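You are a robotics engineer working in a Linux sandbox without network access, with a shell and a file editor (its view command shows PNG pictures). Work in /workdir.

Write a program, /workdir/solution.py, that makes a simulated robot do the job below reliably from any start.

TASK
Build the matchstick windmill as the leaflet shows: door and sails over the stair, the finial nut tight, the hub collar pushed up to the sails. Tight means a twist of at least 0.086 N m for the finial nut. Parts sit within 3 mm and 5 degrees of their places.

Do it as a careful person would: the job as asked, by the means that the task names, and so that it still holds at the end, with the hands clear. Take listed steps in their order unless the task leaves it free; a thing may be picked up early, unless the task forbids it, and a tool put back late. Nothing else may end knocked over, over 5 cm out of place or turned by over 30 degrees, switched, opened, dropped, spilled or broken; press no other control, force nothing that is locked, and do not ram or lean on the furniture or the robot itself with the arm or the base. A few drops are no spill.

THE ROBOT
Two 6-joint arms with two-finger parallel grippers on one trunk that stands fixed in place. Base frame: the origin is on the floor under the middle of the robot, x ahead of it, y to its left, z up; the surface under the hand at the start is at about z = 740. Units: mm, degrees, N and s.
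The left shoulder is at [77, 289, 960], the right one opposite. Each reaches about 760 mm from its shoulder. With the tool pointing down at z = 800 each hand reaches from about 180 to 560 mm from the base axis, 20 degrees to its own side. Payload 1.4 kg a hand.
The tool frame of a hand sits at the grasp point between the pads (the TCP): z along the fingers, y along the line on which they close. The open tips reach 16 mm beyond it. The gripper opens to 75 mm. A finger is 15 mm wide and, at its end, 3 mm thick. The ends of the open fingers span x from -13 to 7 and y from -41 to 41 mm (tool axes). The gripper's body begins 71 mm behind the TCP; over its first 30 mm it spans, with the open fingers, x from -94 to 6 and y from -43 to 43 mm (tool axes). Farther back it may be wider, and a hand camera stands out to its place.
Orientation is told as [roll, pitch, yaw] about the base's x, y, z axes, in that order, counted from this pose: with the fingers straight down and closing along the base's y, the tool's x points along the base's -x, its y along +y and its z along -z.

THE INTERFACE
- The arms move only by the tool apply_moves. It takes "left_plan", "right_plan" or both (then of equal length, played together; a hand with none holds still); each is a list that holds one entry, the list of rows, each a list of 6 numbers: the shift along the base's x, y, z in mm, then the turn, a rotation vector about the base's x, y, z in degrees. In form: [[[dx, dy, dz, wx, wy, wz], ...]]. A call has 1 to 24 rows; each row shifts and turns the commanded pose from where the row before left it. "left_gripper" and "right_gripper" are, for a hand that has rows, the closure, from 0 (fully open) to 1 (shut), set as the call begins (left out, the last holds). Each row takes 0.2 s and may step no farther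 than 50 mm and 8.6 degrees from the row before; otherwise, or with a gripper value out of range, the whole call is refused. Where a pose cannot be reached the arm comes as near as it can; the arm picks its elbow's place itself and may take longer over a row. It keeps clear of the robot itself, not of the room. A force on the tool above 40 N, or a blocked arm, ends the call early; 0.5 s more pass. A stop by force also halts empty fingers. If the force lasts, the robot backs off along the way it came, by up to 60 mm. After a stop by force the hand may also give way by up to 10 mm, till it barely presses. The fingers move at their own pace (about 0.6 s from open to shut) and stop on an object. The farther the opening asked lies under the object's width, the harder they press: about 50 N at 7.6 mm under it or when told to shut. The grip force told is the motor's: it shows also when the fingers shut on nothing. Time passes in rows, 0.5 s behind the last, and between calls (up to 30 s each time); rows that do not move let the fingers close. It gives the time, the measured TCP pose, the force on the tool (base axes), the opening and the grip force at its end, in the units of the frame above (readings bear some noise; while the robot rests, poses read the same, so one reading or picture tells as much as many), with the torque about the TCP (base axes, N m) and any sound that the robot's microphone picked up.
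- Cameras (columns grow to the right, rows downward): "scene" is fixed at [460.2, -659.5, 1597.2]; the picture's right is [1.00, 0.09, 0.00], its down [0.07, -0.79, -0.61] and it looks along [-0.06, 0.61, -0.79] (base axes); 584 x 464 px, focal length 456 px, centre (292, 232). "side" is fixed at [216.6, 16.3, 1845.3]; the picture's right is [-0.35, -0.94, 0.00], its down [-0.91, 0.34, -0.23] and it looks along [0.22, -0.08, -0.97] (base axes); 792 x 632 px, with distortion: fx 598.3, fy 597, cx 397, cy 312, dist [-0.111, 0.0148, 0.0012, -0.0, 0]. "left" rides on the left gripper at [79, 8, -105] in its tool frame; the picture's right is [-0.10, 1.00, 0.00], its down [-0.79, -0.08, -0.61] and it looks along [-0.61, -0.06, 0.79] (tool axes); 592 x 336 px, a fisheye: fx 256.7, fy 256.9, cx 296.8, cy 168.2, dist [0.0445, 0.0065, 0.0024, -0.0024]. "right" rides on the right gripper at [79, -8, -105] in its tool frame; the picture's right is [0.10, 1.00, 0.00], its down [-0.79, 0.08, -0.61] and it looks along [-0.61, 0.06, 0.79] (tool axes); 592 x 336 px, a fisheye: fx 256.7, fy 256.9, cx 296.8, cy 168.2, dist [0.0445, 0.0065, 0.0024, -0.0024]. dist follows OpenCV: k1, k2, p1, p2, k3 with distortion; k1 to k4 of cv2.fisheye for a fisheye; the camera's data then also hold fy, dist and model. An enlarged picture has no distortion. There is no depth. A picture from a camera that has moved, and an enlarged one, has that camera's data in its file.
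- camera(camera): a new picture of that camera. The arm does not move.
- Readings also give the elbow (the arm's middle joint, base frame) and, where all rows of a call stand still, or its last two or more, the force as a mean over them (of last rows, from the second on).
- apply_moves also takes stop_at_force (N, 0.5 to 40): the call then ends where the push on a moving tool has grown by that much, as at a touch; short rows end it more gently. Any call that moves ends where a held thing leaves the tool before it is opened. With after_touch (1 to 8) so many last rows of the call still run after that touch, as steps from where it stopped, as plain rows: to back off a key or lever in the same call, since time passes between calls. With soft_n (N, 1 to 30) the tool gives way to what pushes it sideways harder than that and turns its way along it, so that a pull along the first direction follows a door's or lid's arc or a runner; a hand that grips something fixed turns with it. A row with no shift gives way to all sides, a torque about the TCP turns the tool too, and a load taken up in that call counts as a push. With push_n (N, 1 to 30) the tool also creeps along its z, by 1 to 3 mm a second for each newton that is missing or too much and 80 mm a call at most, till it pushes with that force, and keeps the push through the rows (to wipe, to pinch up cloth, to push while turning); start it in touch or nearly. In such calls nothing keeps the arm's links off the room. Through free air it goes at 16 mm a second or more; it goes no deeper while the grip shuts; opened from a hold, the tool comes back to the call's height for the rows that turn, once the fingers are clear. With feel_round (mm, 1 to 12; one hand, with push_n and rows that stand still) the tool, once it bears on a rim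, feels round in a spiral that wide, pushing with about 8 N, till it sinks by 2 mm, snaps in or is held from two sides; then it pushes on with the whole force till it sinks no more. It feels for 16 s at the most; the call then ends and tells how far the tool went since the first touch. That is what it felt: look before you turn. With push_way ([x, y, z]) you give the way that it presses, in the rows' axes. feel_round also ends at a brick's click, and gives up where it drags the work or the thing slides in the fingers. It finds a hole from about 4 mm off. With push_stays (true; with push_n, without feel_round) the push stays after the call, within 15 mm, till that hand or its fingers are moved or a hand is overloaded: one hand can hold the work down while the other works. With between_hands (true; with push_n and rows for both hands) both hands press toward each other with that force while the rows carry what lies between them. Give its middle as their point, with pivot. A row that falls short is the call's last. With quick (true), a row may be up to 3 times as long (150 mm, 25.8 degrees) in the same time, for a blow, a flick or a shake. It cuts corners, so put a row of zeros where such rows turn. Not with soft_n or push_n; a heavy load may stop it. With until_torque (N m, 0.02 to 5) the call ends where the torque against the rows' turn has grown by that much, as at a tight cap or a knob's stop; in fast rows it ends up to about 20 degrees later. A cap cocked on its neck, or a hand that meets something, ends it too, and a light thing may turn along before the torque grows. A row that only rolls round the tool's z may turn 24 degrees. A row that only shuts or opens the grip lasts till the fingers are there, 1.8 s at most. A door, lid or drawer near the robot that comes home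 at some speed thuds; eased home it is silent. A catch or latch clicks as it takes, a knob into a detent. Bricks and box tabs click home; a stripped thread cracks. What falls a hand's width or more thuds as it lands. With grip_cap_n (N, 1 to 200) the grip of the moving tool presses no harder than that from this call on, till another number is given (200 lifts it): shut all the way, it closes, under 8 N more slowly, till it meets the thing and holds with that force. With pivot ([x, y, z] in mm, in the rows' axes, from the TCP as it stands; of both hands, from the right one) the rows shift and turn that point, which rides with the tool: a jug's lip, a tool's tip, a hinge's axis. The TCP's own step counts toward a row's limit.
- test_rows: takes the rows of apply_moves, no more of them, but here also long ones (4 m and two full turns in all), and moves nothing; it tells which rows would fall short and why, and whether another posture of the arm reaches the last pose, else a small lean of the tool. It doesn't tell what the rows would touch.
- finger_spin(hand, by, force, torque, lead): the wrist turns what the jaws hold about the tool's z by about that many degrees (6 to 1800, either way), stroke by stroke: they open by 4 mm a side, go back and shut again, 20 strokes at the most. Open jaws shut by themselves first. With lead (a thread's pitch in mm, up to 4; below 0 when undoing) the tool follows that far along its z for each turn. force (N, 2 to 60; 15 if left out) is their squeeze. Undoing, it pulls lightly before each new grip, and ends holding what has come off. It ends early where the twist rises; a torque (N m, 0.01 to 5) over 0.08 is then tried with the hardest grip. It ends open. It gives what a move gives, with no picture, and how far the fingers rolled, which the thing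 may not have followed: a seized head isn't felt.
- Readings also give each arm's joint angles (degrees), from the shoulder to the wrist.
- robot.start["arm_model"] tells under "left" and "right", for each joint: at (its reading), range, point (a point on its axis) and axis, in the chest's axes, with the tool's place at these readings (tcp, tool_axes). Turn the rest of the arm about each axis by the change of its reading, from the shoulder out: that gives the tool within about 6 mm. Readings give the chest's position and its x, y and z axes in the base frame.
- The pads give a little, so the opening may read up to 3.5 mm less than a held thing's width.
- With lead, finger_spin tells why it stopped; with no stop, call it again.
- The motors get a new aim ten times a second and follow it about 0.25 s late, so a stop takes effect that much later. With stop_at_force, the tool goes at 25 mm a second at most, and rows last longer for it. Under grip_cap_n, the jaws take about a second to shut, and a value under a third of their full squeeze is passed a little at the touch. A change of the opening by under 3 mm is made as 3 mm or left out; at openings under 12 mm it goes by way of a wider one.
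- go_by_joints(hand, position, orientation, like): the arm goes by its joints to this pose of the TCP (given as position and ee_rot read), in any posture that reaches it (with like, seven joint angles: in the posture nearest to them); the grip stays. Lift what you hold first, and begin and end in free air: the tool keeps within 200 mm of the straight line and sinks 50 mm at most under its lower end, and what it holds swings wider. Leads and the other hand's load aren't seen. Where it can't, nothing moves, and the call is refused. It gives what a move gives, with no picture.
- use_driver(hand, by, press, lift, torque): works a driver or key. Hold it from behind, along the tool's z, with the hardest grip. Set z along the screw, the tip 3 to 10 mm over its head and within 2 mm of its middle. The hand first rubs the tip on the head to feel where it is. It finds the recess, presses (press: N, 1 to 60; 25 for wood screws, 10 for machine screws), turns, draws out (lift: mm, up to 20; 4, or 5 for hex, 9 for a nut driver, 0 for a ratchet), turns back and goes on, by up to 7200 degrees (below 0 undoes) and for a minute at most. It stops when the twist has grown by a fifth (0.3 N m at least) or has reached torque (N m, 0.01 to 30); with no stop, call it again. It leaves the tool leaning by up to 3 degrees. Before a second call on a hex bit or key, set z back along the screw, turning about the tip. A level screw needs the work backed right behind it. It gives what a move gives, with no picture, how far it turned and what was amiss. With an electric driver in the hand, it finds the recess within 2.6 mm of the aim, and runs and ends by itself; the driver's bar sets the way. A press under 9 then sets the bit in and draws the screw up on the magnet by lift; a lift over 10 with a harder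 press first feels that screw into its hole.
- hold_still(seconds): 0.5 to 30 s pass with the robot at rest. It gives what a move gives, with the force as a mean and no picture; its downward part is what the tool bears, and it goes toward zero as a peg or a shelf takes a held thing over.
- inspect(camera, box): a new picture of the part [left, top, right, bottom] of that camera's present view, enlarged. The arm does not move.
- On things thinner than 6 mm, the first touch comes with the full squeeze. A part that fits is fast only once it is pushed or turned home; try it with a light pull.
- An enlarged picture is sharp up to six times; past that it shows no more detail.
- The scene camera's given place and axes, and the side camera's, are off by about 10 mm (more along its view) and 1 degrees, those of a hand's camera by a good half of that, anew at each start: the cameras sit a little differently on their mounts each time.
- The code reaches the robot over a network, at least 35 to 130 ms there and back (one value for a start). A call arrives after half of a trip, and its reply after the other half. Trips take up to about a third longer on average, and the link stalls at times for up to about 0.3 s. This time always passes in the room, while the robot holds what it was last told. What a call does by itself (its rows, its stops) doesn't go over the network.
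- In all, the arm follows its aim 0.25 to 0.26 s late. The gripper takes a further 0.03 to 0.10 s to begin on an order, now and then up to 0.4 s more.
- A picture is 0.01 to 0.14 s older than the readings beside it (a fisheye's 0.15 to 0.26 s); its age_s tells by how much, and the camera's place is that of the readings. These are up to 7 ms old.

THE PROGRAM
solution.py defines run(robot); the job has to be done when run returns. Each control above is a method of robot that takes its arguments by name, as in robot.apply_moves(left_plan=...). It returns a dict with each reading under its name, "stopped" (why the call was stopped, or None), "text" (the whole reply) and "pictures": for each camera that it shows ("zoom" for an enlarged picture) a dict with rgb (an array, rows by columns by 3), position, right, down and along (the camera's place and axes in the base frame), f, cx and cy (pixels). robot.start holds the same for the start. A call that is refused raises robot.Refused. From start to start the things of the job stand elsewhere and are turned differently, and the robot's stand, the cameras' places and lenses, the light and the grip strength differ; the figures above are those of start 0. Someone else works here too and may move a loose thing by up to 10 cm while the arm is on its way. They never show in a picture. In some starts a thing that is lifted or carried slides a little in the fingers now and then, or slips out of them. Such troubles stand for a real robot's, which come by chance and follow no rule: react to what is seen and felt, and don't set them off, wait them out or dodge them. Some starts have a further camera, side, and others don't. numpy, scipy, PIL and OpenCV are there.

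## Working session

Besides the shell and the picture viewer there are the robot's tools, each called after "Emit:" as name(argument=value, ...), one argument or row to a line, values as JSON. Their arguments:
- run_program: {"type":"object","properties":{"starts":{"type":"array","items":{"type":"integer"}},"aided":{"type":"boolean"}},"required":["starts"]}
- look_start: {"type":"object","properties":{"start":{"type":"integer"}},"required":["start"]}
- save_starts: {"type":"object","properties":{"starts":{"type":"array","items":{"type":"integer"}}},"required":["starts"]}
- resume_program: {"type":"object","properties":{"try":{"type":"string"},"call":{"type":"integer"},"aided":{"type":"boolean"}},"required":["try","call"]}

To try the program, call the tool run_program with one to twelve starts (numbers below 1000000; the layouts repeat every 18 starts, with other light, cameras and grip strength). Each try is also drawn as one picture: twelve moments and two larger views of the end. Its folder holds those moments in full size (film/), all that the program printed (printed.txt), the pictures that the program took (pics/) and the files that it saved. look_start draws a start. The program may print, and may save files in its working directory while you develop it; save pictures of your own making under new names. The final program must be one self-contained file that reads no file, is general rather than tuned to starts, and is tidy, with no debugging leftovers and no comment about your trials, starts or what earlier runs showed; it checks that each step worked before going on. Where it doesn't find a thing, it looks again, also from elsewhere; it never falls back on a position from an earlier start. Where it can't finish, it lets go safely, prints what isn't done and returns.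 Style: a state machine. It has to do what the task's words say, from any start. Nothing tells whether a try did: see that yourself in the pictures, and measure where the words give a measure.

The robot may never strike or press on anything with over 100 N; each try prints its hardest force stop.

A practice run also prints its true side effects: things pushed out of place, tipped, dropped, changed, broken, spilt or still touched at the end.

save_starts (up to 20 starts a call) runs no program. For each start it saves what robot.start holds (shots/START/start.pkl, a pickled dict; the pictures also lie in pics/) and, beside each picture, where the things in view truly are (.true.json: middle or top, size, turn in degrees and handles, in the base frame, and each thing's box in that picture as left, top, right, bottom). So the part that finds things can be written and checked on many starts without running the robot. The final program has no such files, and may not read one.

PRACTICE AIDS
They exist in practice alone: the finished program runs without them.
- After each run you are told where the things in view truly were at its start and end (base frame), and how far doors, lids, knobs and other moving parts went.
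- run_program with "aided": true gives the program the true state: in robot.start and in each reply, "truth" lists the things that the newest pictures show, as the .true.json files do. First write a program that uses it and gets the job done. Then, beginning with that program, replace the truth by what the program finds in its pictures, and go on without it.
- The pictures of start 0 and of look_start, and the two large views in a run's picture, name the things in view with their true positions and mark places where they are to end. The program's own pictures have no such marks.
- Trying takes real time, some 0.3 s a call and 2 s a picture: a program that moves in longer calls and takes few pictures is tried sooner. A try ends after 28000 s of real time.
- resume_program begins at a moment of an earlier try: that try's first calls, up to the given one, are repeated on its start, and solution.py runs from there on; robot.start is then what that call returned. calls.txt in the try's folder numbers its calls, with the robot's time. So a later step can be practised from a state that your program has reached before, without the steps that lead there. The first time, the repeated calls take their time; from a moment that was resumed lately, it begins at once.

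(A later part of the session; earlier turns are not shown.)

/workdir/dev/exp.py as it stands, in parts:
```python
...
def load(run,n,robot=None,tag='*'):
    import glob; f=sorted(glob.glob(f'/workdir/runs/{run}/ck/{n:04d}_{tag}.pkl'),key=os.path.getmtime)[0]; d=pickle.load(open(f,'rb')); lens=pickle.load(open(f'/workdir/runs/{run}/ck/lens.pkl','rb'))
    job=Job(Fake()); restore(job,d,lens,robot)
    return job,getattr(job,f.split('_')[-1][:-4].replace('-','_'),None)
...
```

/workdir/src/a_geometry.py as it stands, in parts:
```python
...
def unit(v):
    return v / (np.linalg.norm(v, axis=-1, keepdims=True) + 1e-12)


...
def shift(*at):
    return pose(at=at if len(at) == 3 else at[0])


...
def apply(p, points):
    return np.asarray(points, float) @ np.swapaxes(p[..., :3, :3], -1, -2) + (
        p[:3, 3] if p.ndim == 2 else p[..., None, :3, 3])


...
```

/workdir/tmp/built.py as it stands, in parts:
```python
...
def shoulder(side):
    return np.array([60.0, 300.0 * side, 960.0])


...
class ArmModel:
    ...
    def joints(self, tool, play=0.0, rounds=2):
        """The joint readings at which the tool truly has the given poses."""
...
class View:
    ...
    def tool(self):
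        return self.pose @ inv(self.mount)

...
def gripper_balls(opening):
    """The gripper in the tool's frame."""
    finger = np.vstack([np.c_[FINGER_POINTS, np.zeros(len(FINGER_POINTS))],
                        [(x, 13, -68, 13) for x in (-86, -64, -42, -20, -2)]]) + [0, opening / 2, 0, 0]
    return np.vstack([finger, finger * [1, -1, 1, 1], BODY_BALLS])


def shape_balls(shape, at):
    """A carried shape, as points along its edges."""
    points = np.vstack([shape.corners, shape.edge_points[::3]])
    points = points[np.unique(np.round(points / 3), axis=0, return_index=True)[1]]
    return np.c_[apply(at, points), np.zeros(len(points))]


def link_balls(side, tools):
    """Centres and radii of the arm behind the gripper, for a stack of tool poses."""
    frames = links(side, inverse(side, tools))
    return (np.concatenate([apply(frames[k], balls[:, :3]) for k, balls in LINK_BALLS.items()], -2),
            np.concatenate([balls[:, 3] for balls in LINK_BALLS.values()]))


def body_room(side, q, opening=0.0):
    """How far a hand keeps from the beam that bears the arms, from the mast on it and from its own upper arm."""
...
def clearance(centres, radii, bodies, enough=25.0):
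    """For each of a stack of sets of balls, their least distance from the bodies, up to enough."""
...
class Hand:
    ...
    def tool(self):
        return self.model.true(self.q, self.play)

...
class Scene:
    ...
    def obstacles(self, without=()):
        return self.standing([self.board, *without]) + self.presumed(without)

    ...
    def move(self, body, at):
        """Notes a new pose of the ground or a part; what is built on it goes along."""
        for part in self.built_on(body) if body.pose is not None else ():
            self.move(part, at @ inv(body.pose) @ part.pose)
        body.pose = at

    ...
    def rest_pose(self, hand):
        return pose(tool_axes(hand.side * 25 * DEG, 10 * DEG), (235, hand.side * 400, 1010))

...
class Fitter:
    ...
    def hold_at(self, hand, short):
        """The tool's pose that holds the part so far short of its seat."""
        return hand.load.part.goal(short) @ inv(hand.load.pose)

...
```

```bash
cd /workdir; tail -n 75 runs/055_start75/log.txt | grep -v "joint own" | cut -c1-170 | head -42; echo; tail -n 22 runs/055_start79/log.txt | cut -c1-330
```

```text
461   rel [-1.0 0.3 15.1|-0.0 -0.1 -0.1]
465  peck 9.3 [-2.2  1.2 -0.5]
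467   rel* [-1.0 -0.2 -9.3|1.2 4.0 -0.2]
467  entered 9.3 1.0
470   rel* [-0.3 -0.3 -22.5|-0.2 0.4 0.0]
470  push -0.0 [ 4.1 -1.7  2.8]
470 == let_go roof 948s
474  seat -0.1 aside 0.4 abs [-1.0 -1.4 -0.9|-0.3 0.1 -0.5]
474 == accept roof 954s
474 == locate finial nut 954s
474 == make_room finial nut 954s
474 == plan finial nut 956s
474  plan L cost 22.1 w 17.8 open 33.8 33.8 lean 80 q [ 35. -17. 161. -43. 122.   7.]
474 == take finial nut 959s
478  confirm [-0.4 0.7 -0.5|-0.3 0.4 0.9] s0.92 c1.7 cam 0.76/16
480  missed [0.6 2.6 2.3|-0.5 0.2 -0.2]
481  closed 16.9 17.8
484  load [0.2 0.5 -0.3|0.0 -0.0 -0.2] s0.83 c1.3 n1 cam 0.76/19
484 == plan finial nut 981s
484  plan L cost 10.1 w 17.8 open None 33.8 lean 80 q [ 35. -18. 161. -43. 123.   7.]
484 == present finial nut 981s
484 !! the left arm finds no free way route<travel<present<present<run
484 == recover finial nut 982s
486 == plan finial nut 985s
486  plan L cost 13.1 w 17.8 open None 33.8 lean 80 q [ 35. -18. 161. -43. 123.   7.]
486 == present finial nut 985s
486 !! the left arm finds no free way route<travel<present<present<run
486 == recover finial nut 986s
488 == plan finial nut 988s
488  plan L cost 22.1 w 17.8 open None 33.8 lean 80 q [ 35. -18. 161. -43. 123.   7.]
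488 == present finial nut 989s
488 !! the left arm finds no free way route<travel<present<present<run
488 == recover finial nut 990s
490 !! the left arm finds no free way route<travel<set_down<recover<run
490 == recover finial nut 997s
492 == plan finial nut 1002s
492  plan L cost 28.4 w 17.8 open None 33.8 lean 80 q [ 47.  -2. 140. -12. 162.  36.]
492 == present finial nut 1004s
492 !! the left arm finds no free way route<travel<present<present<run
492 == recover finial nut 1004s
494 == plan finial nut 1008s
494  plan L cost 19.1 w 17.8 open None 33.8 lean 80 q [ 35. -18. 161. -43. 123.   7.]

896  joint own [0.2 -0.1 0.1|-0.1 -0.1 -0.1] 0.65 par [-0.5 0.8 0.1|1.0 1.3 -0.6] 0.80 hand [-0.6 -0.1 0.3|0.0 0.1 -0.2] 0.51 1.0 0.9 0.9 0.7 0.7 0.6
896   rel* [7.8 1.4 1.3|0.7 -1.2 -1.1]
896  push 8.7 0.9 [-2.5 -2.   2. ]
899  joint own [0.6 -0.0 0.3|-0.0 -0.1 -0.2] 0.49 par [0.0 0.5 0.2|0.3 -0.7 -0.3] 0.61 hand [-0.5 -0.0 -0.1|-0.1 0.1 -0.1] 0.46 0.8 0.7 0.9 0.7 0.6 0.6
899  joint own [0.6 0.0 0.4|-0.1 -0.1 -0.2] 0.47 par [0.0 0.7 0.3|0.3 -0.7 -0.3] 0.62 hand [-0.5 0.0 -0.0|-0.1 0.1 -0.1] 0.45 0.8 0.7 0.9 0.6 0.6 0.6
899   rel* [8.5 0.8 0.1|0.6 0.2 -1.3]
899  push 7.8 0.6 [-2.5 -0.5  3.1]
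899 == let_go hub collar 2707s
904  joint own [-0.5 1.7 -1.9|2.4 -1.5 -0.6] 0.81 par [0.3 0.4 0.1|0.3 -0.4 -0.4] 0.79 1.0 1.0 0.8 0.7 0.7 0.7
904  seat 8.6 aside 1.6 abs [-7.0 -0.5 -2.7|1.8 -1.9 1.3]
904 == nudge hub collar 2718s
913  joint own [0.3 1.1 -2.2|-0.2 -1.8 -1.7] 0.88 par [0.3 0.4 -0.1|0.1 -0.2 -0.0] 0.90 1.0 0.0 0.0 0.6 0.7 0.7
913  seat 8.5 aside 1.7 abs [-6.6 -0.3 -3.4|-0.4 -2.6 -0.2]
921  joint own [-0.4 3.3 -1.5|-0.4 -1.0 -3.4] 0.89 par [0.5 -0.2 0.2|0.0 0.1 -1.9] 0.96 1.0 0.0 0.0 0.7 0.6 0.7
921  seat 0.9 aside 1.9 abs [1.4 2.6 -3.0|-0.6 -2.0 -2.0]
922 == accept hub collar 2757s
922 == inspect hub collar 2757s
929  mill sta 0.6/1.7(0.9) doo 0.4/2.0(0.9) wid 0.9/2.4(0.9) gal 1.1/1.9(0.6) med 1.3/0.4(1.0) nar 1.4/0.6(0.9) hea 1.5/1.0(0.8) roo 2.5/0.8(0.8) fin 1.7/6.8(0.9) tai 0.5/3.1(0.6) win 2.5/2.8(0.8) red 3.2/3.4(0.7) blu 3.9/3.7(0.6) hub 4.1/3.6(0.9) cam 0.85/588 0.91/641
929  yaws [ 1.9  2.4  1.8  0.2  0.1 -1.4]
934  joint own [0.1 0.5 -2.4|0.7 -1.4 -0.2] 0.78 par [0.2 -0.2 0.1|-0.2 -0.2 0.1] 0.89 1.0 0.8 0.0 0.8 0.7 0.6
934  seat 0.1 aside 2.2 abs [1.5 2.3 -2.9|0.5 -1.5 -1.1]
934 == finish hub collar 2785s
```

```bash
cd /workdir/dev; export OMP_NUM_THREADS=1 OPENBLAS_NUM_THREADS=1; cat > t58.py <<'E'
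from exp import *
job,st=load('055_start75',484,tag='present'); S=job.scene; h=job.move.hand; p=h.load.part
print('q',h.q/DEG,'tool',h.tool[:3,3],h.tool[:3,2].round(2))
car=shape_balls(p.shape,h.load.pose)
def why(t):
    out={}
    for b in S.obstacles()+S.keep_out+[S.board]:
        balls=np.vstack([gripper_balls(h.opening),car]); c,r=link_balls(h.side,t[None]); c=np.concatenate([c,apply(t[None],balls[:,:3])],1); r=np.r_[r,balls[:,3]]
        d=clearance(c,r,[b])[0]
        if d<24: out[getattr(b,'name','fix%d'%len(out))]=round(d,1)
    out['body']=round(float(body_room(h.side,h.model.joints(t),h.opening)),1)
    return out
print(why(h.tool))
inward=unit((shoulder(h.side)-h.tool[:3,3])*[1,1,0])
for d in [(30,0),(60,20),(0,60),(110,30),(170,60)]: print(d,why(shift(d[0]*Z+d[1]*inward)@h.tool))
g=job.worker.hold_at(h,p.depth+HOVER) if 0 else job.move.target@inv(h.load.pose)
g=shift(0,0,p.depth+HOVER)@g
print('goal',g[:3,3],g[:3,2].round(2),h.model.joints(g)/DEG,why(g))
r=S.rest_pose(h); print('rest',h.model.joints(r)/DEG)
E
python3 t58.py; grep -n '!!' ../runs/055_start75/log.txt | head -3 | cut -c1-150;  grep -n '!!' ../runs/055_start{70,68,71,79}/log.txt | cut -c13-190; grep -h "yaws" ../runs/05[235]_start*/log.txt | tail -0; for r in ../runs/05[235]_start*; do grep -h "yaws" $r/log.txt | tail -1; done
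```

```text
q [ 5.  43.8 90.6 31.8 74.7 74. ] tool [507.  169.7 799.5] [ 0.2 -0.2 -0.9]
{'gallery': np.float64(22.8), 'head': np.float64(11.3), 'roof': np.float64(12.2), 'body': 252.1}
(30, 0) {'head': np.float64(7.5), 'roof': np.float64(12.9), 'body': 253.8}
(60, 20) {'narrow tier': np.float64(22.2), 'head': np.float64(3.0), 'roof': np.float64(11.5), 'body': 246.1}
(0, 60) {'fix0': np.float64(13.4), 'door tier': np.float64(11.1), 'wide tier': np.float64(10.1), 'gallery': np.float64(-1.1), 'medium tier': np.float64(8.2), 'narrow tier': np.float64(-1.5), 'head': np.float64(-20.9), 'roof': np.float64(-7.1), 'body': 215.4}
(110, 30) {'head': np.float64(8.2), 'roof': np.float64(22.6), 'body': 242.1}
(170, 60) {'head': np.float64(20.0), 'body': 229.9}
goal [380.  172.3 982.4] [ 1.  -0.  -0.2] [ 35.  -22.7 158.1 -34.3 122.7   6.6] {'head': np.float64(11.9), 'roof': np.float64(21.3), 'body': 98.2}
rest [-31.1 -12.8 108.2  74.3  87.9  -6.5]
166:287 !! the left arm fell short run<follow<travel<take<take
335:484 !! the left arm finds no free way route<travel<present<present<run
340:486 !! the left arm finds no free way route<travel<present<present<run
start70/log.txt:237:304 !! the left arm finds no free way route<travel<take<take<run
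start70/log.txt:281:378 !! something keeps the fingers from the finial nut grip<take<take<run
start70/log.txt:292:393 !! something keeps the fingers from the finial nut grip<take<take<run
start70/log.txt:549:835 !! the right arm fell short run<follow<glide<enter<<genexpr>
start70/log.txt:560:845 !! the right arm fell short run<follow<glide<enter<<genexpr>
start68/log.txt:129:176 !! the left arm was stopped: stopped in row 8 (left hand): the held thing left the tool; the commanded pose is now the measured one run<follow<glide<take<
start68/log.txt:442:650 !! something keeps the fingers from the tail vane grip<take<take<run
start68/log.txt:638:877 !! the left hand finds no place to look from go_to_best<watch<present<present<run
start68/log.txt:643:880 !! the left hand finds no place to look from go_to_best<watch<present<present<run
start71/log.txt:488:701 !! the tail vane is not seen on its seat accept<run
start71/log.txt:577:817 !! the left arm fell short run<line_up<peck<enter<<genexpr>
start79/log.txt:115:150 !! the left arm was stopped: stopped in row 8 (left hand): the held thing left the tool; the commanded pose is now the measured one run<follow<glide<take<
start79/log.txt:287:366 !! the left hand finds no place to look from go_to_best<watch<present<present<run
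896  yaws [0.2 1.9 1.8 2.6 1.5 0.9]
1062  yaws [1.1 2.5 2.3 2.  1.6 0.6]
874  yaws [ 0.9  0.7 -0.2 -1.5 -2.8 -1.3]
899  yaws [ 2.3  2.9  1.6  0.2 -1.  -0.8]
846  yaws [ 1.4  2.   1.2 -0.2  0.3 -1.5]
1063  yaws [-2.7  0.   0.2 -0.9 -1.7 -0.8]
1545  yaws [ 1.6  1.6  1.1  1.1  0.2 -0.2]
675  yaws [ 1.7  2.7  2.7  0.6 -1.2 -0.6]
970  yaws [-1.1  0.8  1.4  1.9 -0.1 -0. ]
1001  yaws [1.9 1.7 2.1 1.6 1.2 0.8]
1067  yaws [-1.6 -0.5  1.3  0.5  0.1  0.1]
901  yaws [ 1.3  1.2 -1.  -1.6 -1.3 -0.3]
998  yaws [1.2 3.2 0.3 1.6 0.8 1.5]
1094  yaws [1.1 2.1 1.4 1.9 0.9 0.8]
985  yaws [0.  2.3 1.5 2.1 1.2 0.9]
929  yaws [ 1.9  2.4  1.8  0.2  0.1 -1.4]
916  yaws [0.6 1.5 1.4 0.8 1.1 0.3]
892  yaws [-0.8  1.5  1.6  1.7  1.  -0.3]
```

View /workdir/runs/055_start79/film.png

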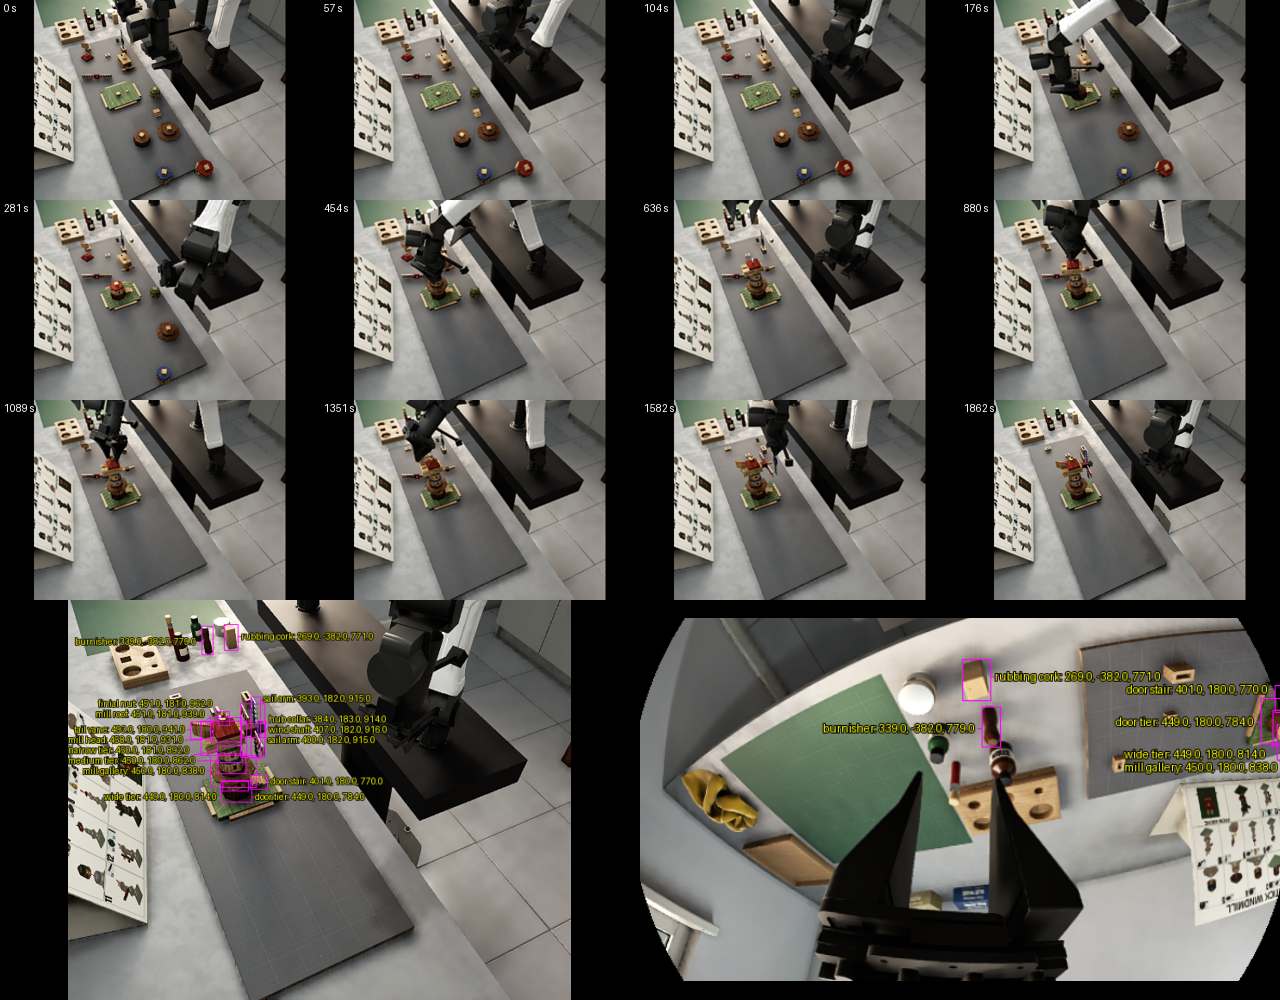

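```bash
cd /workdir; ls; wc -l src/*.py; df -h . | tail -1; cat dev/stub.py; cat dev/t58.py
```

```text
build.py
dev
pics
runs
shots
solution.py
src
start0
tmp
   130 src/a_geometry.py
   176 src/b_arm.py
   137 src/c_shapes.py
   117 src/d_kit.py
   402 src/e_vision.py
   102 src/f_space.py
   241 src/g_hand.py
   414 src/h_scene.py
   281 src/i_parts.py
   262 src/j_plan.py
   426 src/k_find.py
   348 src/l_work.py
   191 src/m_screw.py
   245 src/n_job.py
  3472 total
/dev/vda        252G   16G   66G  20% /
import sys; sys.path.insert(0,'/workdir/dev')
from exp import *
def run(robot):
    drive(robot,stop=lambda j,n: n=='recover' and len(G.ev)>15)
from exp import *
job,st=load('055_start75',484,tag='present'); S=job.scene; h=job.move.hand; p=h.load.part
print('q',h.q/DEG,'tool',h.tool[:3,3],h.tool[:3,2].round(2))
car=shape_balls(p.shape,h.load.pose)
def why(t):
    out={}
    for b in S.obstacles()+S.keep_out+[S.board]:
        balls=np.vstack([gripper_balls(h.opening),car]); c,r=link_balls(h.side,t[None]); c=np.concatenate([c,apply(t[None],balls[:,:3])],1); r=np.r_[r,balls[:,3]]
        d=clearance(c,r,[b])[0]
        if d<24: out[getattr(b,'name','fix%d'%len(out))]=round(d,1)
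    out['body']=round(float(body_room(h.side,h.model.joints(t),h.opening)),1)
    return out
print(why(h.tool))
inward=unit((shoulder(h.side)-h.tool[:3,3])*[1,1,0])
for d in [(30,0),(60,20),(0,60),(110,30),(170,60)]: print(d,why(shift(d[0]*Z+d[1]*inward)@h.tool))
g=job.worker.hold_at(h,p.depth+HOVER) if 0 else job.move.target@inv(h.load.pose)
g=shift(0,0,p.depth+HOVER)@g
print('goal',g[:3,3],g[:3,2].round(2),h.model.joints(g)/DEG,why(g))
r=S.rest_pose(h); print('rest',h.model.joints(r)/DEG)
```

```bash
cd /workdir; cat src/h_scene.py
```

```text
from g_hand import *

# ----------------------------------------------------------------------------
# The scene: what stands where, and how the hands get round it
# ----------------------------------------------------------------------------

MAT_HEIGHT = 752.0
NEW_POSTURE = 12.0      # how many degrees the joints may turn before a camera's place has to be found anew
GROUND_ON_BOARD = shift(15, 0, 0)
TOWER_ON_GROUND = np.array([10.0, 0.0, 12.0])
MAT_COLOUR = np.array(SHADES[MAT][1]) / np.mean(SHADES[MAT][1])


def surroundings_solids():
    """Room to keep out of, from the board's middle: the leaflet behind it, the tools to its right."""
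    leaflet = [(x + 0.35 * (z + 12), y, z) for x in (180, 500) for y in (-285, 230) for z in (-12, 330)]
    return [(np.array(leaflet, float), OTHER), box((48, 174), (-690, -478), (-12, 10), OTHER),
            box((-185, 35), (-700, -535), (-12, 110), OTHER)]


class Scene:
    """Both hands and all that is known to stand on the table."""

    def __init__(self, robot):
        self.robot = robot
        self.hands = [Hand(robot, name) for name in SIDES]
        self.board = Body(Shape(board_solids(), 8), shift(450, 100, MAT_HEIGHT))
        self.ground = Body(Shape(ground_solids(), 3), None)
        self.ground.built = True
        self.holders = Body(Shape(holder_solids(), 4), None)
        self.surroundings = Body(Shape(surroundings_solids(), 200), None)
        self.unseen = Body(Shape([box(700, 1400, (-12, 140), OTHER)], 200), None)
        self.keep_out = [self.surroundings, self.unseen]
        self.set_board(self.board.pose)
        self.parts = []
        self.poor_eyes = []     # the cameras' places where the step at hand has failed

    def set_board(self, at):
        self.board.pose = self.holders.pose = self.surroundings.pose = self.unseen.pose = at
        self.ground.pose = at @ GROUND_ON_BOARD

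    def standing(self, without=()):
        """The bodies that are known and not in a hand."""
        held = [hand.load.part for hand in self.hands if hand.load]
        parts = [part for part in self.parts if part.pose is not None and part not in held]
        return [body for body in [self.board, self.ground, self.holders] + parts if body not in without]

    def presumed(self, without=()):
        """Parts that are not seen in their holders or on their seats, but might be there."""
        parts = [part for part in self.parts if part not in without]
        return ([Body(p.shape, self.board.pose @ p.holder) for p in parts if p.holder is not None and not p.in_holder]
                + [Body(p.shape, p.goal()) for p in parts if p.pose is None and p.handled and p.guide.built])

    def obstacles(self, without=()):
        return self.standing([self.board, *without]) + self.presumed(without)

    def next_part(self):
        return next((part for part in self.parts if not part.built), None)

    def built_on(self, body):
        return [part for part in self.parts if part.built and part.parent is body]

    def move(self, body, at):
        """Notes a new pose of the ground or a part; what is built on it goes along."""
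        for part in self.built_on(body) if body.pose is not None else ():
            self.move(part, at @ inv(body.pose) @ part.pose)
        body.pose = at

    def twist(self, angle):
        """A turn about the tower's axis."""
        return about(apply(self.ground.pose, TOWER_ON_GROUND), turn(Z, angle))

    def lean(self, push, height):
        """The tilt of the tower that shifts what is at a height by a level push."""
        foot = apply(self.ground.pose, TOWER_ON_GROUND) + 25 * unit(push)
        return about(foot, expm(np.cross(Z, push) / (height - foot[2])))

    def other(self, hand):
        return self.hands[self.hands[0] is hand]

    # Getting about

    def room(self, hand, tools, opening=None, carried=None, without=(), enough=25.0, brush=0.0, flare=0.0):
        """How far the arm keeps from everything at some tool poses.

        The tips count as higher over the mat by brush, and the fingers as thicker by flare for each mm behind them.
        """
        opening = hand.opening if opening is None else opening
        balls = gripper_balls(opening)
        balls[:, 3] += flare * np.clip(8 - balls[:, 2], 0, 70)
        if carried is not None:
            balls = np.vstack([balls, carried])
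        centres, radii = link_balls(hand.side, tools)
        centres = np.concatenate([centres, apply(tools, balls[:, :3])], 1)
        tips = np.r_[0 * radii, (balls[:, 2] > 5) * brush]
        radii = np.r_[radii, balls[:, 3]]
        return np.min([clearance(centres, radii, self.obstacles(without) + self.keep_out, enough),
                       clearance(centres + np.outer(tips, Z), radii, [self.board], enough),
                       body_room(hand.side, hand.model.joints(tools, rounds=0), opening)], 0)

    def arm_balls(self, hand, tools):
        balls = np.vstack([BODY_BALLS[[0, 3, 12, 15, 16, 18, -1]] + [0, 0, 0, 10], (-10, 0, -20, 55)])
        centres, radii = link_balls(hand.side, tools)
        return np.concatenate([centres, apply(tools, balls[:, :3])], -2), np.r_[radii, balls[:, 3]]

    def room_between_arms(self, hand, tools, other_tool=None):
        other = self.other(hand)
        theirs, their_radii = self.arm_balls(other, other.tool if other_tool is None else other_tool)
        ours, radii = self.arm_balls(hand, tools)
        return (norm(ours[:, :, None] - theirs) - radii[:, None] - their_radii).min((1, 2))

    def route(self, hand, goal, opening):
        """Corners, in joint readings, of a way to a pose that keeps clear of everything."""
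        start, end = hand.q, hand.model.joints(goal)
        carried = shape_balls(hand.load.part.shape, hand.load.pose) if hand.load else None

        def room_at(qs):
            tools = hand.model.true(np.array(qs))
            return np.minimum(self.room(hand, tools, opening, carried), self.room_between_arms(hand, tools))

        end_rooms = room_at([start, end])

        def free(a, b, margin):
            qs = np.vstack([a, joint_line(hand.side, a, b, min(margin + 4, 16))])
            away = [norm(forward(hand.side, qs)[:, :3, 3] - forward(hand.side, q)[:3, 3]) for q in (start, end)]
            needed = np.minimum(margin, np.minimum(*(r - 1.5 + 0.1 * d for r, d in zip(end_rooms, away))))
            return (room_at(qs[::4]) > needed[::4]).all() and (room_at(qs) > needed).all()

        def raised(tool, up, back):
            inward = unit((shoulder(hand.side) - tool[:3, 3]) * [1, 1, 0])
            q = hand.model.joints(shift(up * Z + back * inward) @ tool)
            return np.clip(q, LOWEST + np.radians([4, 4, 18, 4, 4, 4]), HIGHEST - 4 * DEG)

        detours = [(0, 0), (30, 0), (60, 20), (0, 60), (110, 30), (50, 110), (170, 60), (130, 150), (240, 130)]
        rest = hand.model.joints(self.rest_pose(hand))
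        for margin in (20, 10, 4):
            if free(start, end, margin):
                return [end]
            outs, ins = ([(norm(d), q) for d in detours for q in [raised(tool, *d) if any(d) else own]
                          if free(own, q, margin)] for tool, own in ((hand.tool, start), (goal, end)))
            for (_, a), (_, b) in sorted(itertools.product(outs, ins), key=lambda p: p[0][0] + p[1][0]):
                if free(a, b, margin):
                    return [a, b, end]
            a, b = (next((q for _, q in ways if free(q, rest, margin)), None) for ways in (outs, ins))
            if a is not None and b is not None:
                return [a, rest, b, end]
        raise NoWay(f"the {hand.name} arm finds no free way")

    def travel(self, hand, goal, opening=None):
        """Takes a hand to a pose through free air, slowing toward the end; its fingers may be set on the way."""
        path = [hand.q]
        for corner in self.route(hand, goal, opening):
            if norm(corner - path[-1]) > 1e-6:
                path.extend(joint_line(hand.side, path[-1], corner, 26 if hand.load else 36))
        if opening is not None:
            hand.grip(opening)
        if len(path) > 1:
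            hand.follow(path[1:-1] + [path[-1] + share * (path[-2] - path[-1]) for share in (0.4, 0.12, 0)])
        if not hand.in_step:
            hand.reset()

    def try_travel(self, hand, goal):
        """Travels to a pose if it is within reach and free; tells whether it was."""
        if slack(hand.model.joints(goal)) > 3 and min(self.room(hand, goal[None])[0],
                                                      self.room_between_arms(hand, goal[None])[0]) > 10:
            with contextlib.suppress(NoWay):
                self.travel(hand, goal)
                return True
        return False

    def rest_pose(self, hand):
        return pose(tool_axes(hand.side * 25 * DEG, 10 * DEG), (235, hand.side * 400, 1010))

    def park(self, hand):
        if norm(gap(hand.tool, self.rest_pose(hand))[:3]) > 30:
            self.travel(hand, self.rest_pose(hand))

    def aimed(self, hand, point, distance, rot, off_axis=20.0):
        """The tool pose with axes rot that shows a point, from a distance, beside the fingers."""
        sight = hand.mount[:3, :3] @ [0, -np.sin(off_axis * DEG), np.cos(off_axis * DEG)]
        return pose(rot, point - (rot @ (distance * sight + hand.mount[:3, 3])[..., None])[..., 0])

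    def viewpoints(self, hand, point, distances):
        """Tool poses within reach that show a point, and the camera's lines of sight."""
        heading, lean, roll, distance = np.stack(np.meshgrid(
            np.radians(np.arange(-75, 76, 15)), np.radians(np.arange(0, 61, 15)), np.radians([-60, -30, 0, 30, 60]),
            distances)).reshape(4, -1)
        tools = self.aimed(hand, point, distance[:, None], tool_axes(hand.bearing(point) + heading, lean, roll))
        q = hand.model.joints(tools, rounds=0)
        tools = tools[(slack(q) > 8) & (body_room(hand.side, q) > 22) & (tools[:, 2, 3] > MAT_HEIGHT + 60)]
        return tools, point - (tools @ hand.mount)[:, :3, 3]

    def go_to_best(self, hand, tools, costs, points, subjects=()):
        """Takes a hand to the cheapest of some viewpoints that is free, where hiding some points costs more."""
        joints, eyes = hand.model.joints(tools, rounds=0), (tools @ hand.mount)[:, :3, 3]
        costs = costs + norm(joints - hand.q) / 8
        for eye in self.poor_eyes:
            costs += 1.5 * np.exp(-(norm(eyes - eye) / 120) ** 2)
        order = np.argsort(costs)
        order = order[self.room_between_arms(hand, tools[order]) > 35][:400]
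        screens, ranked = self.standing(subjects) + self.other(hand).outline(), []
        batches = np.split(order, range(20, len(order), 20)) if len(order) else []
        for _ in range(8):
            while batches and (len(ranked) < 6 or costs[batches[0][0]] < min(ranked)[0]):
                batch = batches.pop(0)
                for k in batch[self.room(hand, tools[batch]) > 22]:
                    depth = cast(eyes[k], unit(points - eyes[k]), screens + hand.arm(joints[k])[:3])[0]
                    ranked.append((costs[k] + 6 * np.mean(depth < norm(points - eyes[k]) - 3), k))
            if not ranked:
                break
            best = min(ranked)[1]
            with contextlib.suppress(NoWay):
                return self.travel(hand, tools[best])
            ranked = [(cost, k) for cost, k in ranked if norm((joints[k] - joints[best])[:5]) > 20 * DEG]
        raise NoWay(f"the {hand.name} hand finds no place to look from")

    def look_along(self, hand, point, radius, sight, distance=380):
        """Takes a view of a patch of the table, as nearly as may be along a line of sight."""
        tools, sights = self.viewpoints(hand, point, (distance, distance + 50))
        ring = point + 0.8 * radius * turn(Z, np.arange(8) * 45 * DEG)[:, 0]
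        costs = 4 * norm(unit(sights) - unit(sight)) + norm(sights) / 300
        self.go_to_best(hand, tools, costs, np.vstack([point, ring]), [self.ground, self.holders])
        return self.look(hand, point, radius)

    def face(self, hand, points, subjects, distances, aside):
        """Puts a hand where its camera sees some points from the front, by an angle toward its own side."""
        tools, sights = self.viewpoints(hand, points.mean(0), distances)
        wanted = turn(Z, -hand.side * aside) @ (0.87, 0, -0.5)
        self.go_to_best(hand, tools, 4 * norm(unit(sights) - wanted) + norm(sights) / 300, points, subjects)

    def watch(self, hand, points, subjects, sweep=()):
        """Puts a hand where its camera sees some points across the line of sight of the other hand's.

        It keeps clear of the poses through which the other hand is going to sweep.
        """
        other, middle = self.other(hand), points.mean(0)
        theirs = unit(middle - (other.tool @ other.mount)[:3, 3])
        tools, sights = self.viewpoints(hand, middle, (230, 290, 360, 440, 530))
        costs = (unit(sights) @ theirs) ** 2 * 3 + (norm(sights) / 330) ** 2 + (unit(sights)[:, 2] + 0.42) ** 2 * 8
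        for tool in sweep:
            clear = self.room_between_arms(hand, tools, tool) > 35
            tools, costs = tools[clear], costs[clear]
        self.go_to_best(hand, tools, costs, points, subjects)

    # Looking

    def bodies(self, without=()):
        """All parts and fixtures where they are, held ones too."""
        held = [Body(h.load.part.shape, h.tool @ h.load.pose) for h in self.hands
                if h.load and h.load.part not in without]
        return self.standing(without) + held

    def look(self, hand, point, radius, strained=False):
        """A view of a ball in the room, with the camera's place checked against the mat or else the mill.

        An arm that presses on something is bent beyond its readings, so nothing is learnt from it.
        """
        view = self.picture(hand, point, radius)
        if self.place_camera(hand, view, learn=not strained):
            return view
        if not strained and hand.model.strayed(hand.q) > NEW_POSTURE:
            self.locate(hand)
        strayed = np.inf if strained else hand.model.strayed(hand.q)
        view.pose, lever = hand.tool @ view.mount, hand.tool[:3, :3] @ view.mount[:3, 3]
        doubt = (3 + min(strayed, 10)) * ArmModel.SCATTER
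        view.doubt = carried(doubt + 2 * (strayed > NEW_POSTURE) * hand.model.uncertainty(hand.q, hand.play), lever)
        if strayed > NEW_POSTURE and not strained and self.place_by_mill(view, view.doubt):
            hand.model.correct(hand.q, hand.play, view.tool)
        view.screens[0].pose = view.tool
        return view

    def place_by_mill(self, view, doubt):
        """Moves a view's camera to where the built parts say it is; tells whether they do."""
        built, expected = [part for part in self.parts if part.built], view.pose
        fit = fit_camera(view, doubt, None, built + [self.ground], self.bodies(built + [self.ground]), 6)
        note('bymill', fit, gap(expected @ inv(view.mount), view.tool))  #dev
        if fit.share > 0.5 and fit.count > 40:
            return True
        view.pose = expected
        return False

    def adopt(self, hands, views):
        """Takes over for the arms' models where a fit has put their cameras."""
        for hand, view in zip(hands, views):
            hand.model.correct(hand.q, hand.play, view.tool)

    def picture(self, hand, point, radius):
        view = hand.picture(point, radius)
        view.screens += self.other(hand).outline()
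        return view

    def locate(self, hand, reach=2.0):
        """Checks a camera's place from a wide picture of the mat where it sees the most of it."""
        camera = hand.tool @ hand.mount
        points = apply(self.board.pose, Grid.PIECES[::7, 2:])
        sights = points - camera[:3, 3]
        local = unit(sights) @ camera[:3, :3]
        shown = (local[:, 2] > 0.5) & (np.abs(local[:, 1]) < 0.55) & (unit(sights)[:, 2] < -0.35)
        screens = self.bodies([self.board]) + [hand.gripper()] + hand.arm()[:3] + self.other(hand).outline()
        shown[shown] = cast(camera[:3, 3], unit(sights[shown]), screens)[3] < 0
        if shown.sum() < 10:
            return False
        near = (local[shown] @ local[shown].T > np.cos(24 * DEG)) / norm(sights[shown]) ** 2
        middle = np.average(points[shown], 0, near[near.sum(1).argmax()])
        return self.place_camera(hand, self.picture(hand, middle, 0.5 * norm(middle - camera[:3, 3])), reach)

    def place_camera(self, hand, view, reach=2.0, learn=True):
        """Moves a view's camera to where the mat says it is, and teaches the arm's model that."""
        tool, others = hand.tool, self.bodies([self.board, self.ground])
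        self.balance(hand, view, others + [self.ground])
        lever, expected = view.pose[:3, 3] - tool[:3, 3], view.pose
        doubt, fits = carried(hand.model.uncertainty(hand.q, hand.play), lever), []
        for widening, distance in ((2 if learn else 8, reach), (40, max(reach, 8))):
            if not fits or fits[0][0].share < 0.72 and fits[0][0].expected > 100 and len(hand.model.sightings) > 2:
                view.pose = expected
                fits.append((fit_camera(view, widening * doubt, self.board, [self.ground], others, distance), widening))
        fit, widening = max(fits, key=lambda option: option[0].count - option[1] / 4)
        view.pose = fit.pose
        slip = Grid(view, self.board, others + [self.ground] + view.screens).slip(view)
        if slip.any():
            note('slip', slip)  #dev
            view.pose = shift(slip) @ view.pose
            fit = fit_camera(view, spread(1.5, 0.3), self.board, [self.ground], others, 1.5)
        view.fit = fit  #dev
        if fit.share < 0.65 or fit.count < 100:
            view.pose = expected
            return False
        view.pose, view.doubt = fit.pose, widening * doubt
        if learn:
            hand.model.learn(hand.q, hand.play, view.tool, carried(fit.doubt, -lever))
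        view.doubt = np.linalg.inv(np.linalg.inv(fit.doubt) / 4 + np.linalg.inv(view.doubt))
        view.screens[0].pose = view.tool
        return True

    def balance(self, hand, view, others):
        """Sets the camera's colour gains so that the mat has its known colour."""
        uv = np.stack(np.meshgrid(*(np.linspace(20, n - 20, 16) for n in view.size)), -1).reshape(-1, 2)
        uv = uv[view.cast(uv, [self.board] + others + view.screens)[1] == MAT]
        if len(uv) > 40:
            rgb = sample(cv2.blur(np.float32(view.rgb), (7, 7)), uv)
            seen = np.median(rgb / (rgb.mean(1, keepdims=True) + 1), 0)
            hand.balanced += 1
            hand.gain = hand.gain * np.clip(MAT_COLOUR / seen * seen.mean(), 0.87, 1.15) ** max(1 / hand.balanced, 0.3)
            view.develop(hand.gain)

    def measure_mount(self, hand):
        """Finds how the camera sits on the hand from a picture of the open fingers."""
        view = hand.picture(apply(hand.tool, (0, 0, 0)), 72)
        view.pose, view.screens = view.mount, []
        shape = Shape(finger_solids(hand.opening)[:4], 1.5)
        view.screens = [Body(Shape([box((-94, 8), 130, (-100, -42), BLACK)], 200), np.eye(4))]
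        fit = fit_shape(shape, np.eye(4), spread(8, 0.5), [view], [], 9)
        if fit.share > 0.45:
            hand.mount_error, hand.mount_known = inv(fit.pose) @ hand.mount_error, True
        return fit

    def ground_in(self, view):
        """The outline in a view of the green ground and, roughly, its middle in the room; or None."""
        red, green, blue = np.moveaxis(cv2.GaussianBlur(np.float32(view.rgb), (0, 0), 2), 2, 0)
        green = (green > 1.06 * np.maximum(red, blue) + 2).astype(np.uint8)
        best, least = None, 0.55
        for outline in cv2.findContours(green, cv2.RETR_EXTERNAL, cv2.CHAIN_APPROX_NONE)[0]:
            outline = outline[:, 0].astype(float)
            if len(outline) > 80 and view.shows(outline).all():
                flat = view.on_plane(outline, MAT_HEIGHT + GROUND_SIZE[2])[:, :2].astype(np.float32)
                middle, sides, _ = cv2.minAreaRect(flat)
                unlike = (np.abs(np.log((np.sort(sides) + 1) / GROUND_SIZE[1::-1])).max()
                          + 1 - cv2.contourArea(flat) / (np.prod(sides) + 1))
                if unlike < least:
                    best, least = (outline, np.r_[middle, MAT_HEIGHT + GROUND_SIZE[2]]), unlike
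        return best

    def views_of_ground(self, hand):
        """Looks for the ground, first where the board is taken to be and then all round."""
        for aside in ((0, 0), (0, 160), (0, -160), (-110, 0), (90, 0), (-110, 200), (-110, -200)):
            point = self.ground.pose[:3, 3] + (*aside, 0)
            tools = self.aimed(hand, point, 380, tool_axes(hand.bearing(point), np.radians([15, 30, 45])), 18)
            if any(self.try_travel(hand, tool) for tool in tools):
                if not hand.mount_known:
                    self.measure_mount(hand)
                found = self.ground_in(hand.picture(point, 330))
                view = found and hand.picture(found[1], 170)
                if view and (found := self.ground_in(view)):
                    yield view, *found

    def align_with_ground(self, hand, view, outline):
        """Moves a view's camera, within its doubt, until an outline in it lies on the ground's."""
        start, top = view.pose, self.ground.pose[:3, 3] + GROUND_SIZE * Z
        lever = start[:3, 3] - hand.tool[:3, 3]
        root = np.linalg.cholesky(carried(hand.model.uncertainty(hand.q, hand.play), lever))

        def misses(x):
            view.pose = moved(start, root @ x)
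            flat = view.on_plane(outline[::len(outline) // 60], top[2]) - top
            return np.r_[(np.abs(flat) - GROUND_SIZE / 2)[:, :2].max(1) / 5, x]

        misses(least_squares(misses, np.zeros(6), loss="soft_l1").x)
        view.screens[0].pose = view.tool

    def calibrate(self, hand):
        """Ties a hand's readings to the board, from pictures of the ground taken in several postures."""
        for view, outline, middle in self.views_of_ground(hand):
            if hand is self.hands[0]:
                self.set_board(shift(*middle[:2], MAT_HEIGHT) @ inv(GROUND_ON_BOARD))
            self.align_with_ground(hand, view, outline)
            if self.place_camera(hand, view, 10):
                break
        else:
            raise Trouble(f"the {hand.name} camera does not find the ground")
        point = self.ground.pose[:3, 3] + GROUND_SIZE * Z
        for aside, lean, roll in ((0, 20, 0), (0, 40, 0), (30, 35, 0), (-30, 35, 0), (0, 30, 50), (0, 30, -50)):
            axes = tool_axes(hand.bearing(point) + aside * DEG, lean * DEG, roll * DEG)
            if self.try_travel(hand, self.aimed(hand, point, 330, axes)):
                self.place_camera(hand, self.picture(hand, point, 120), 6)
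```

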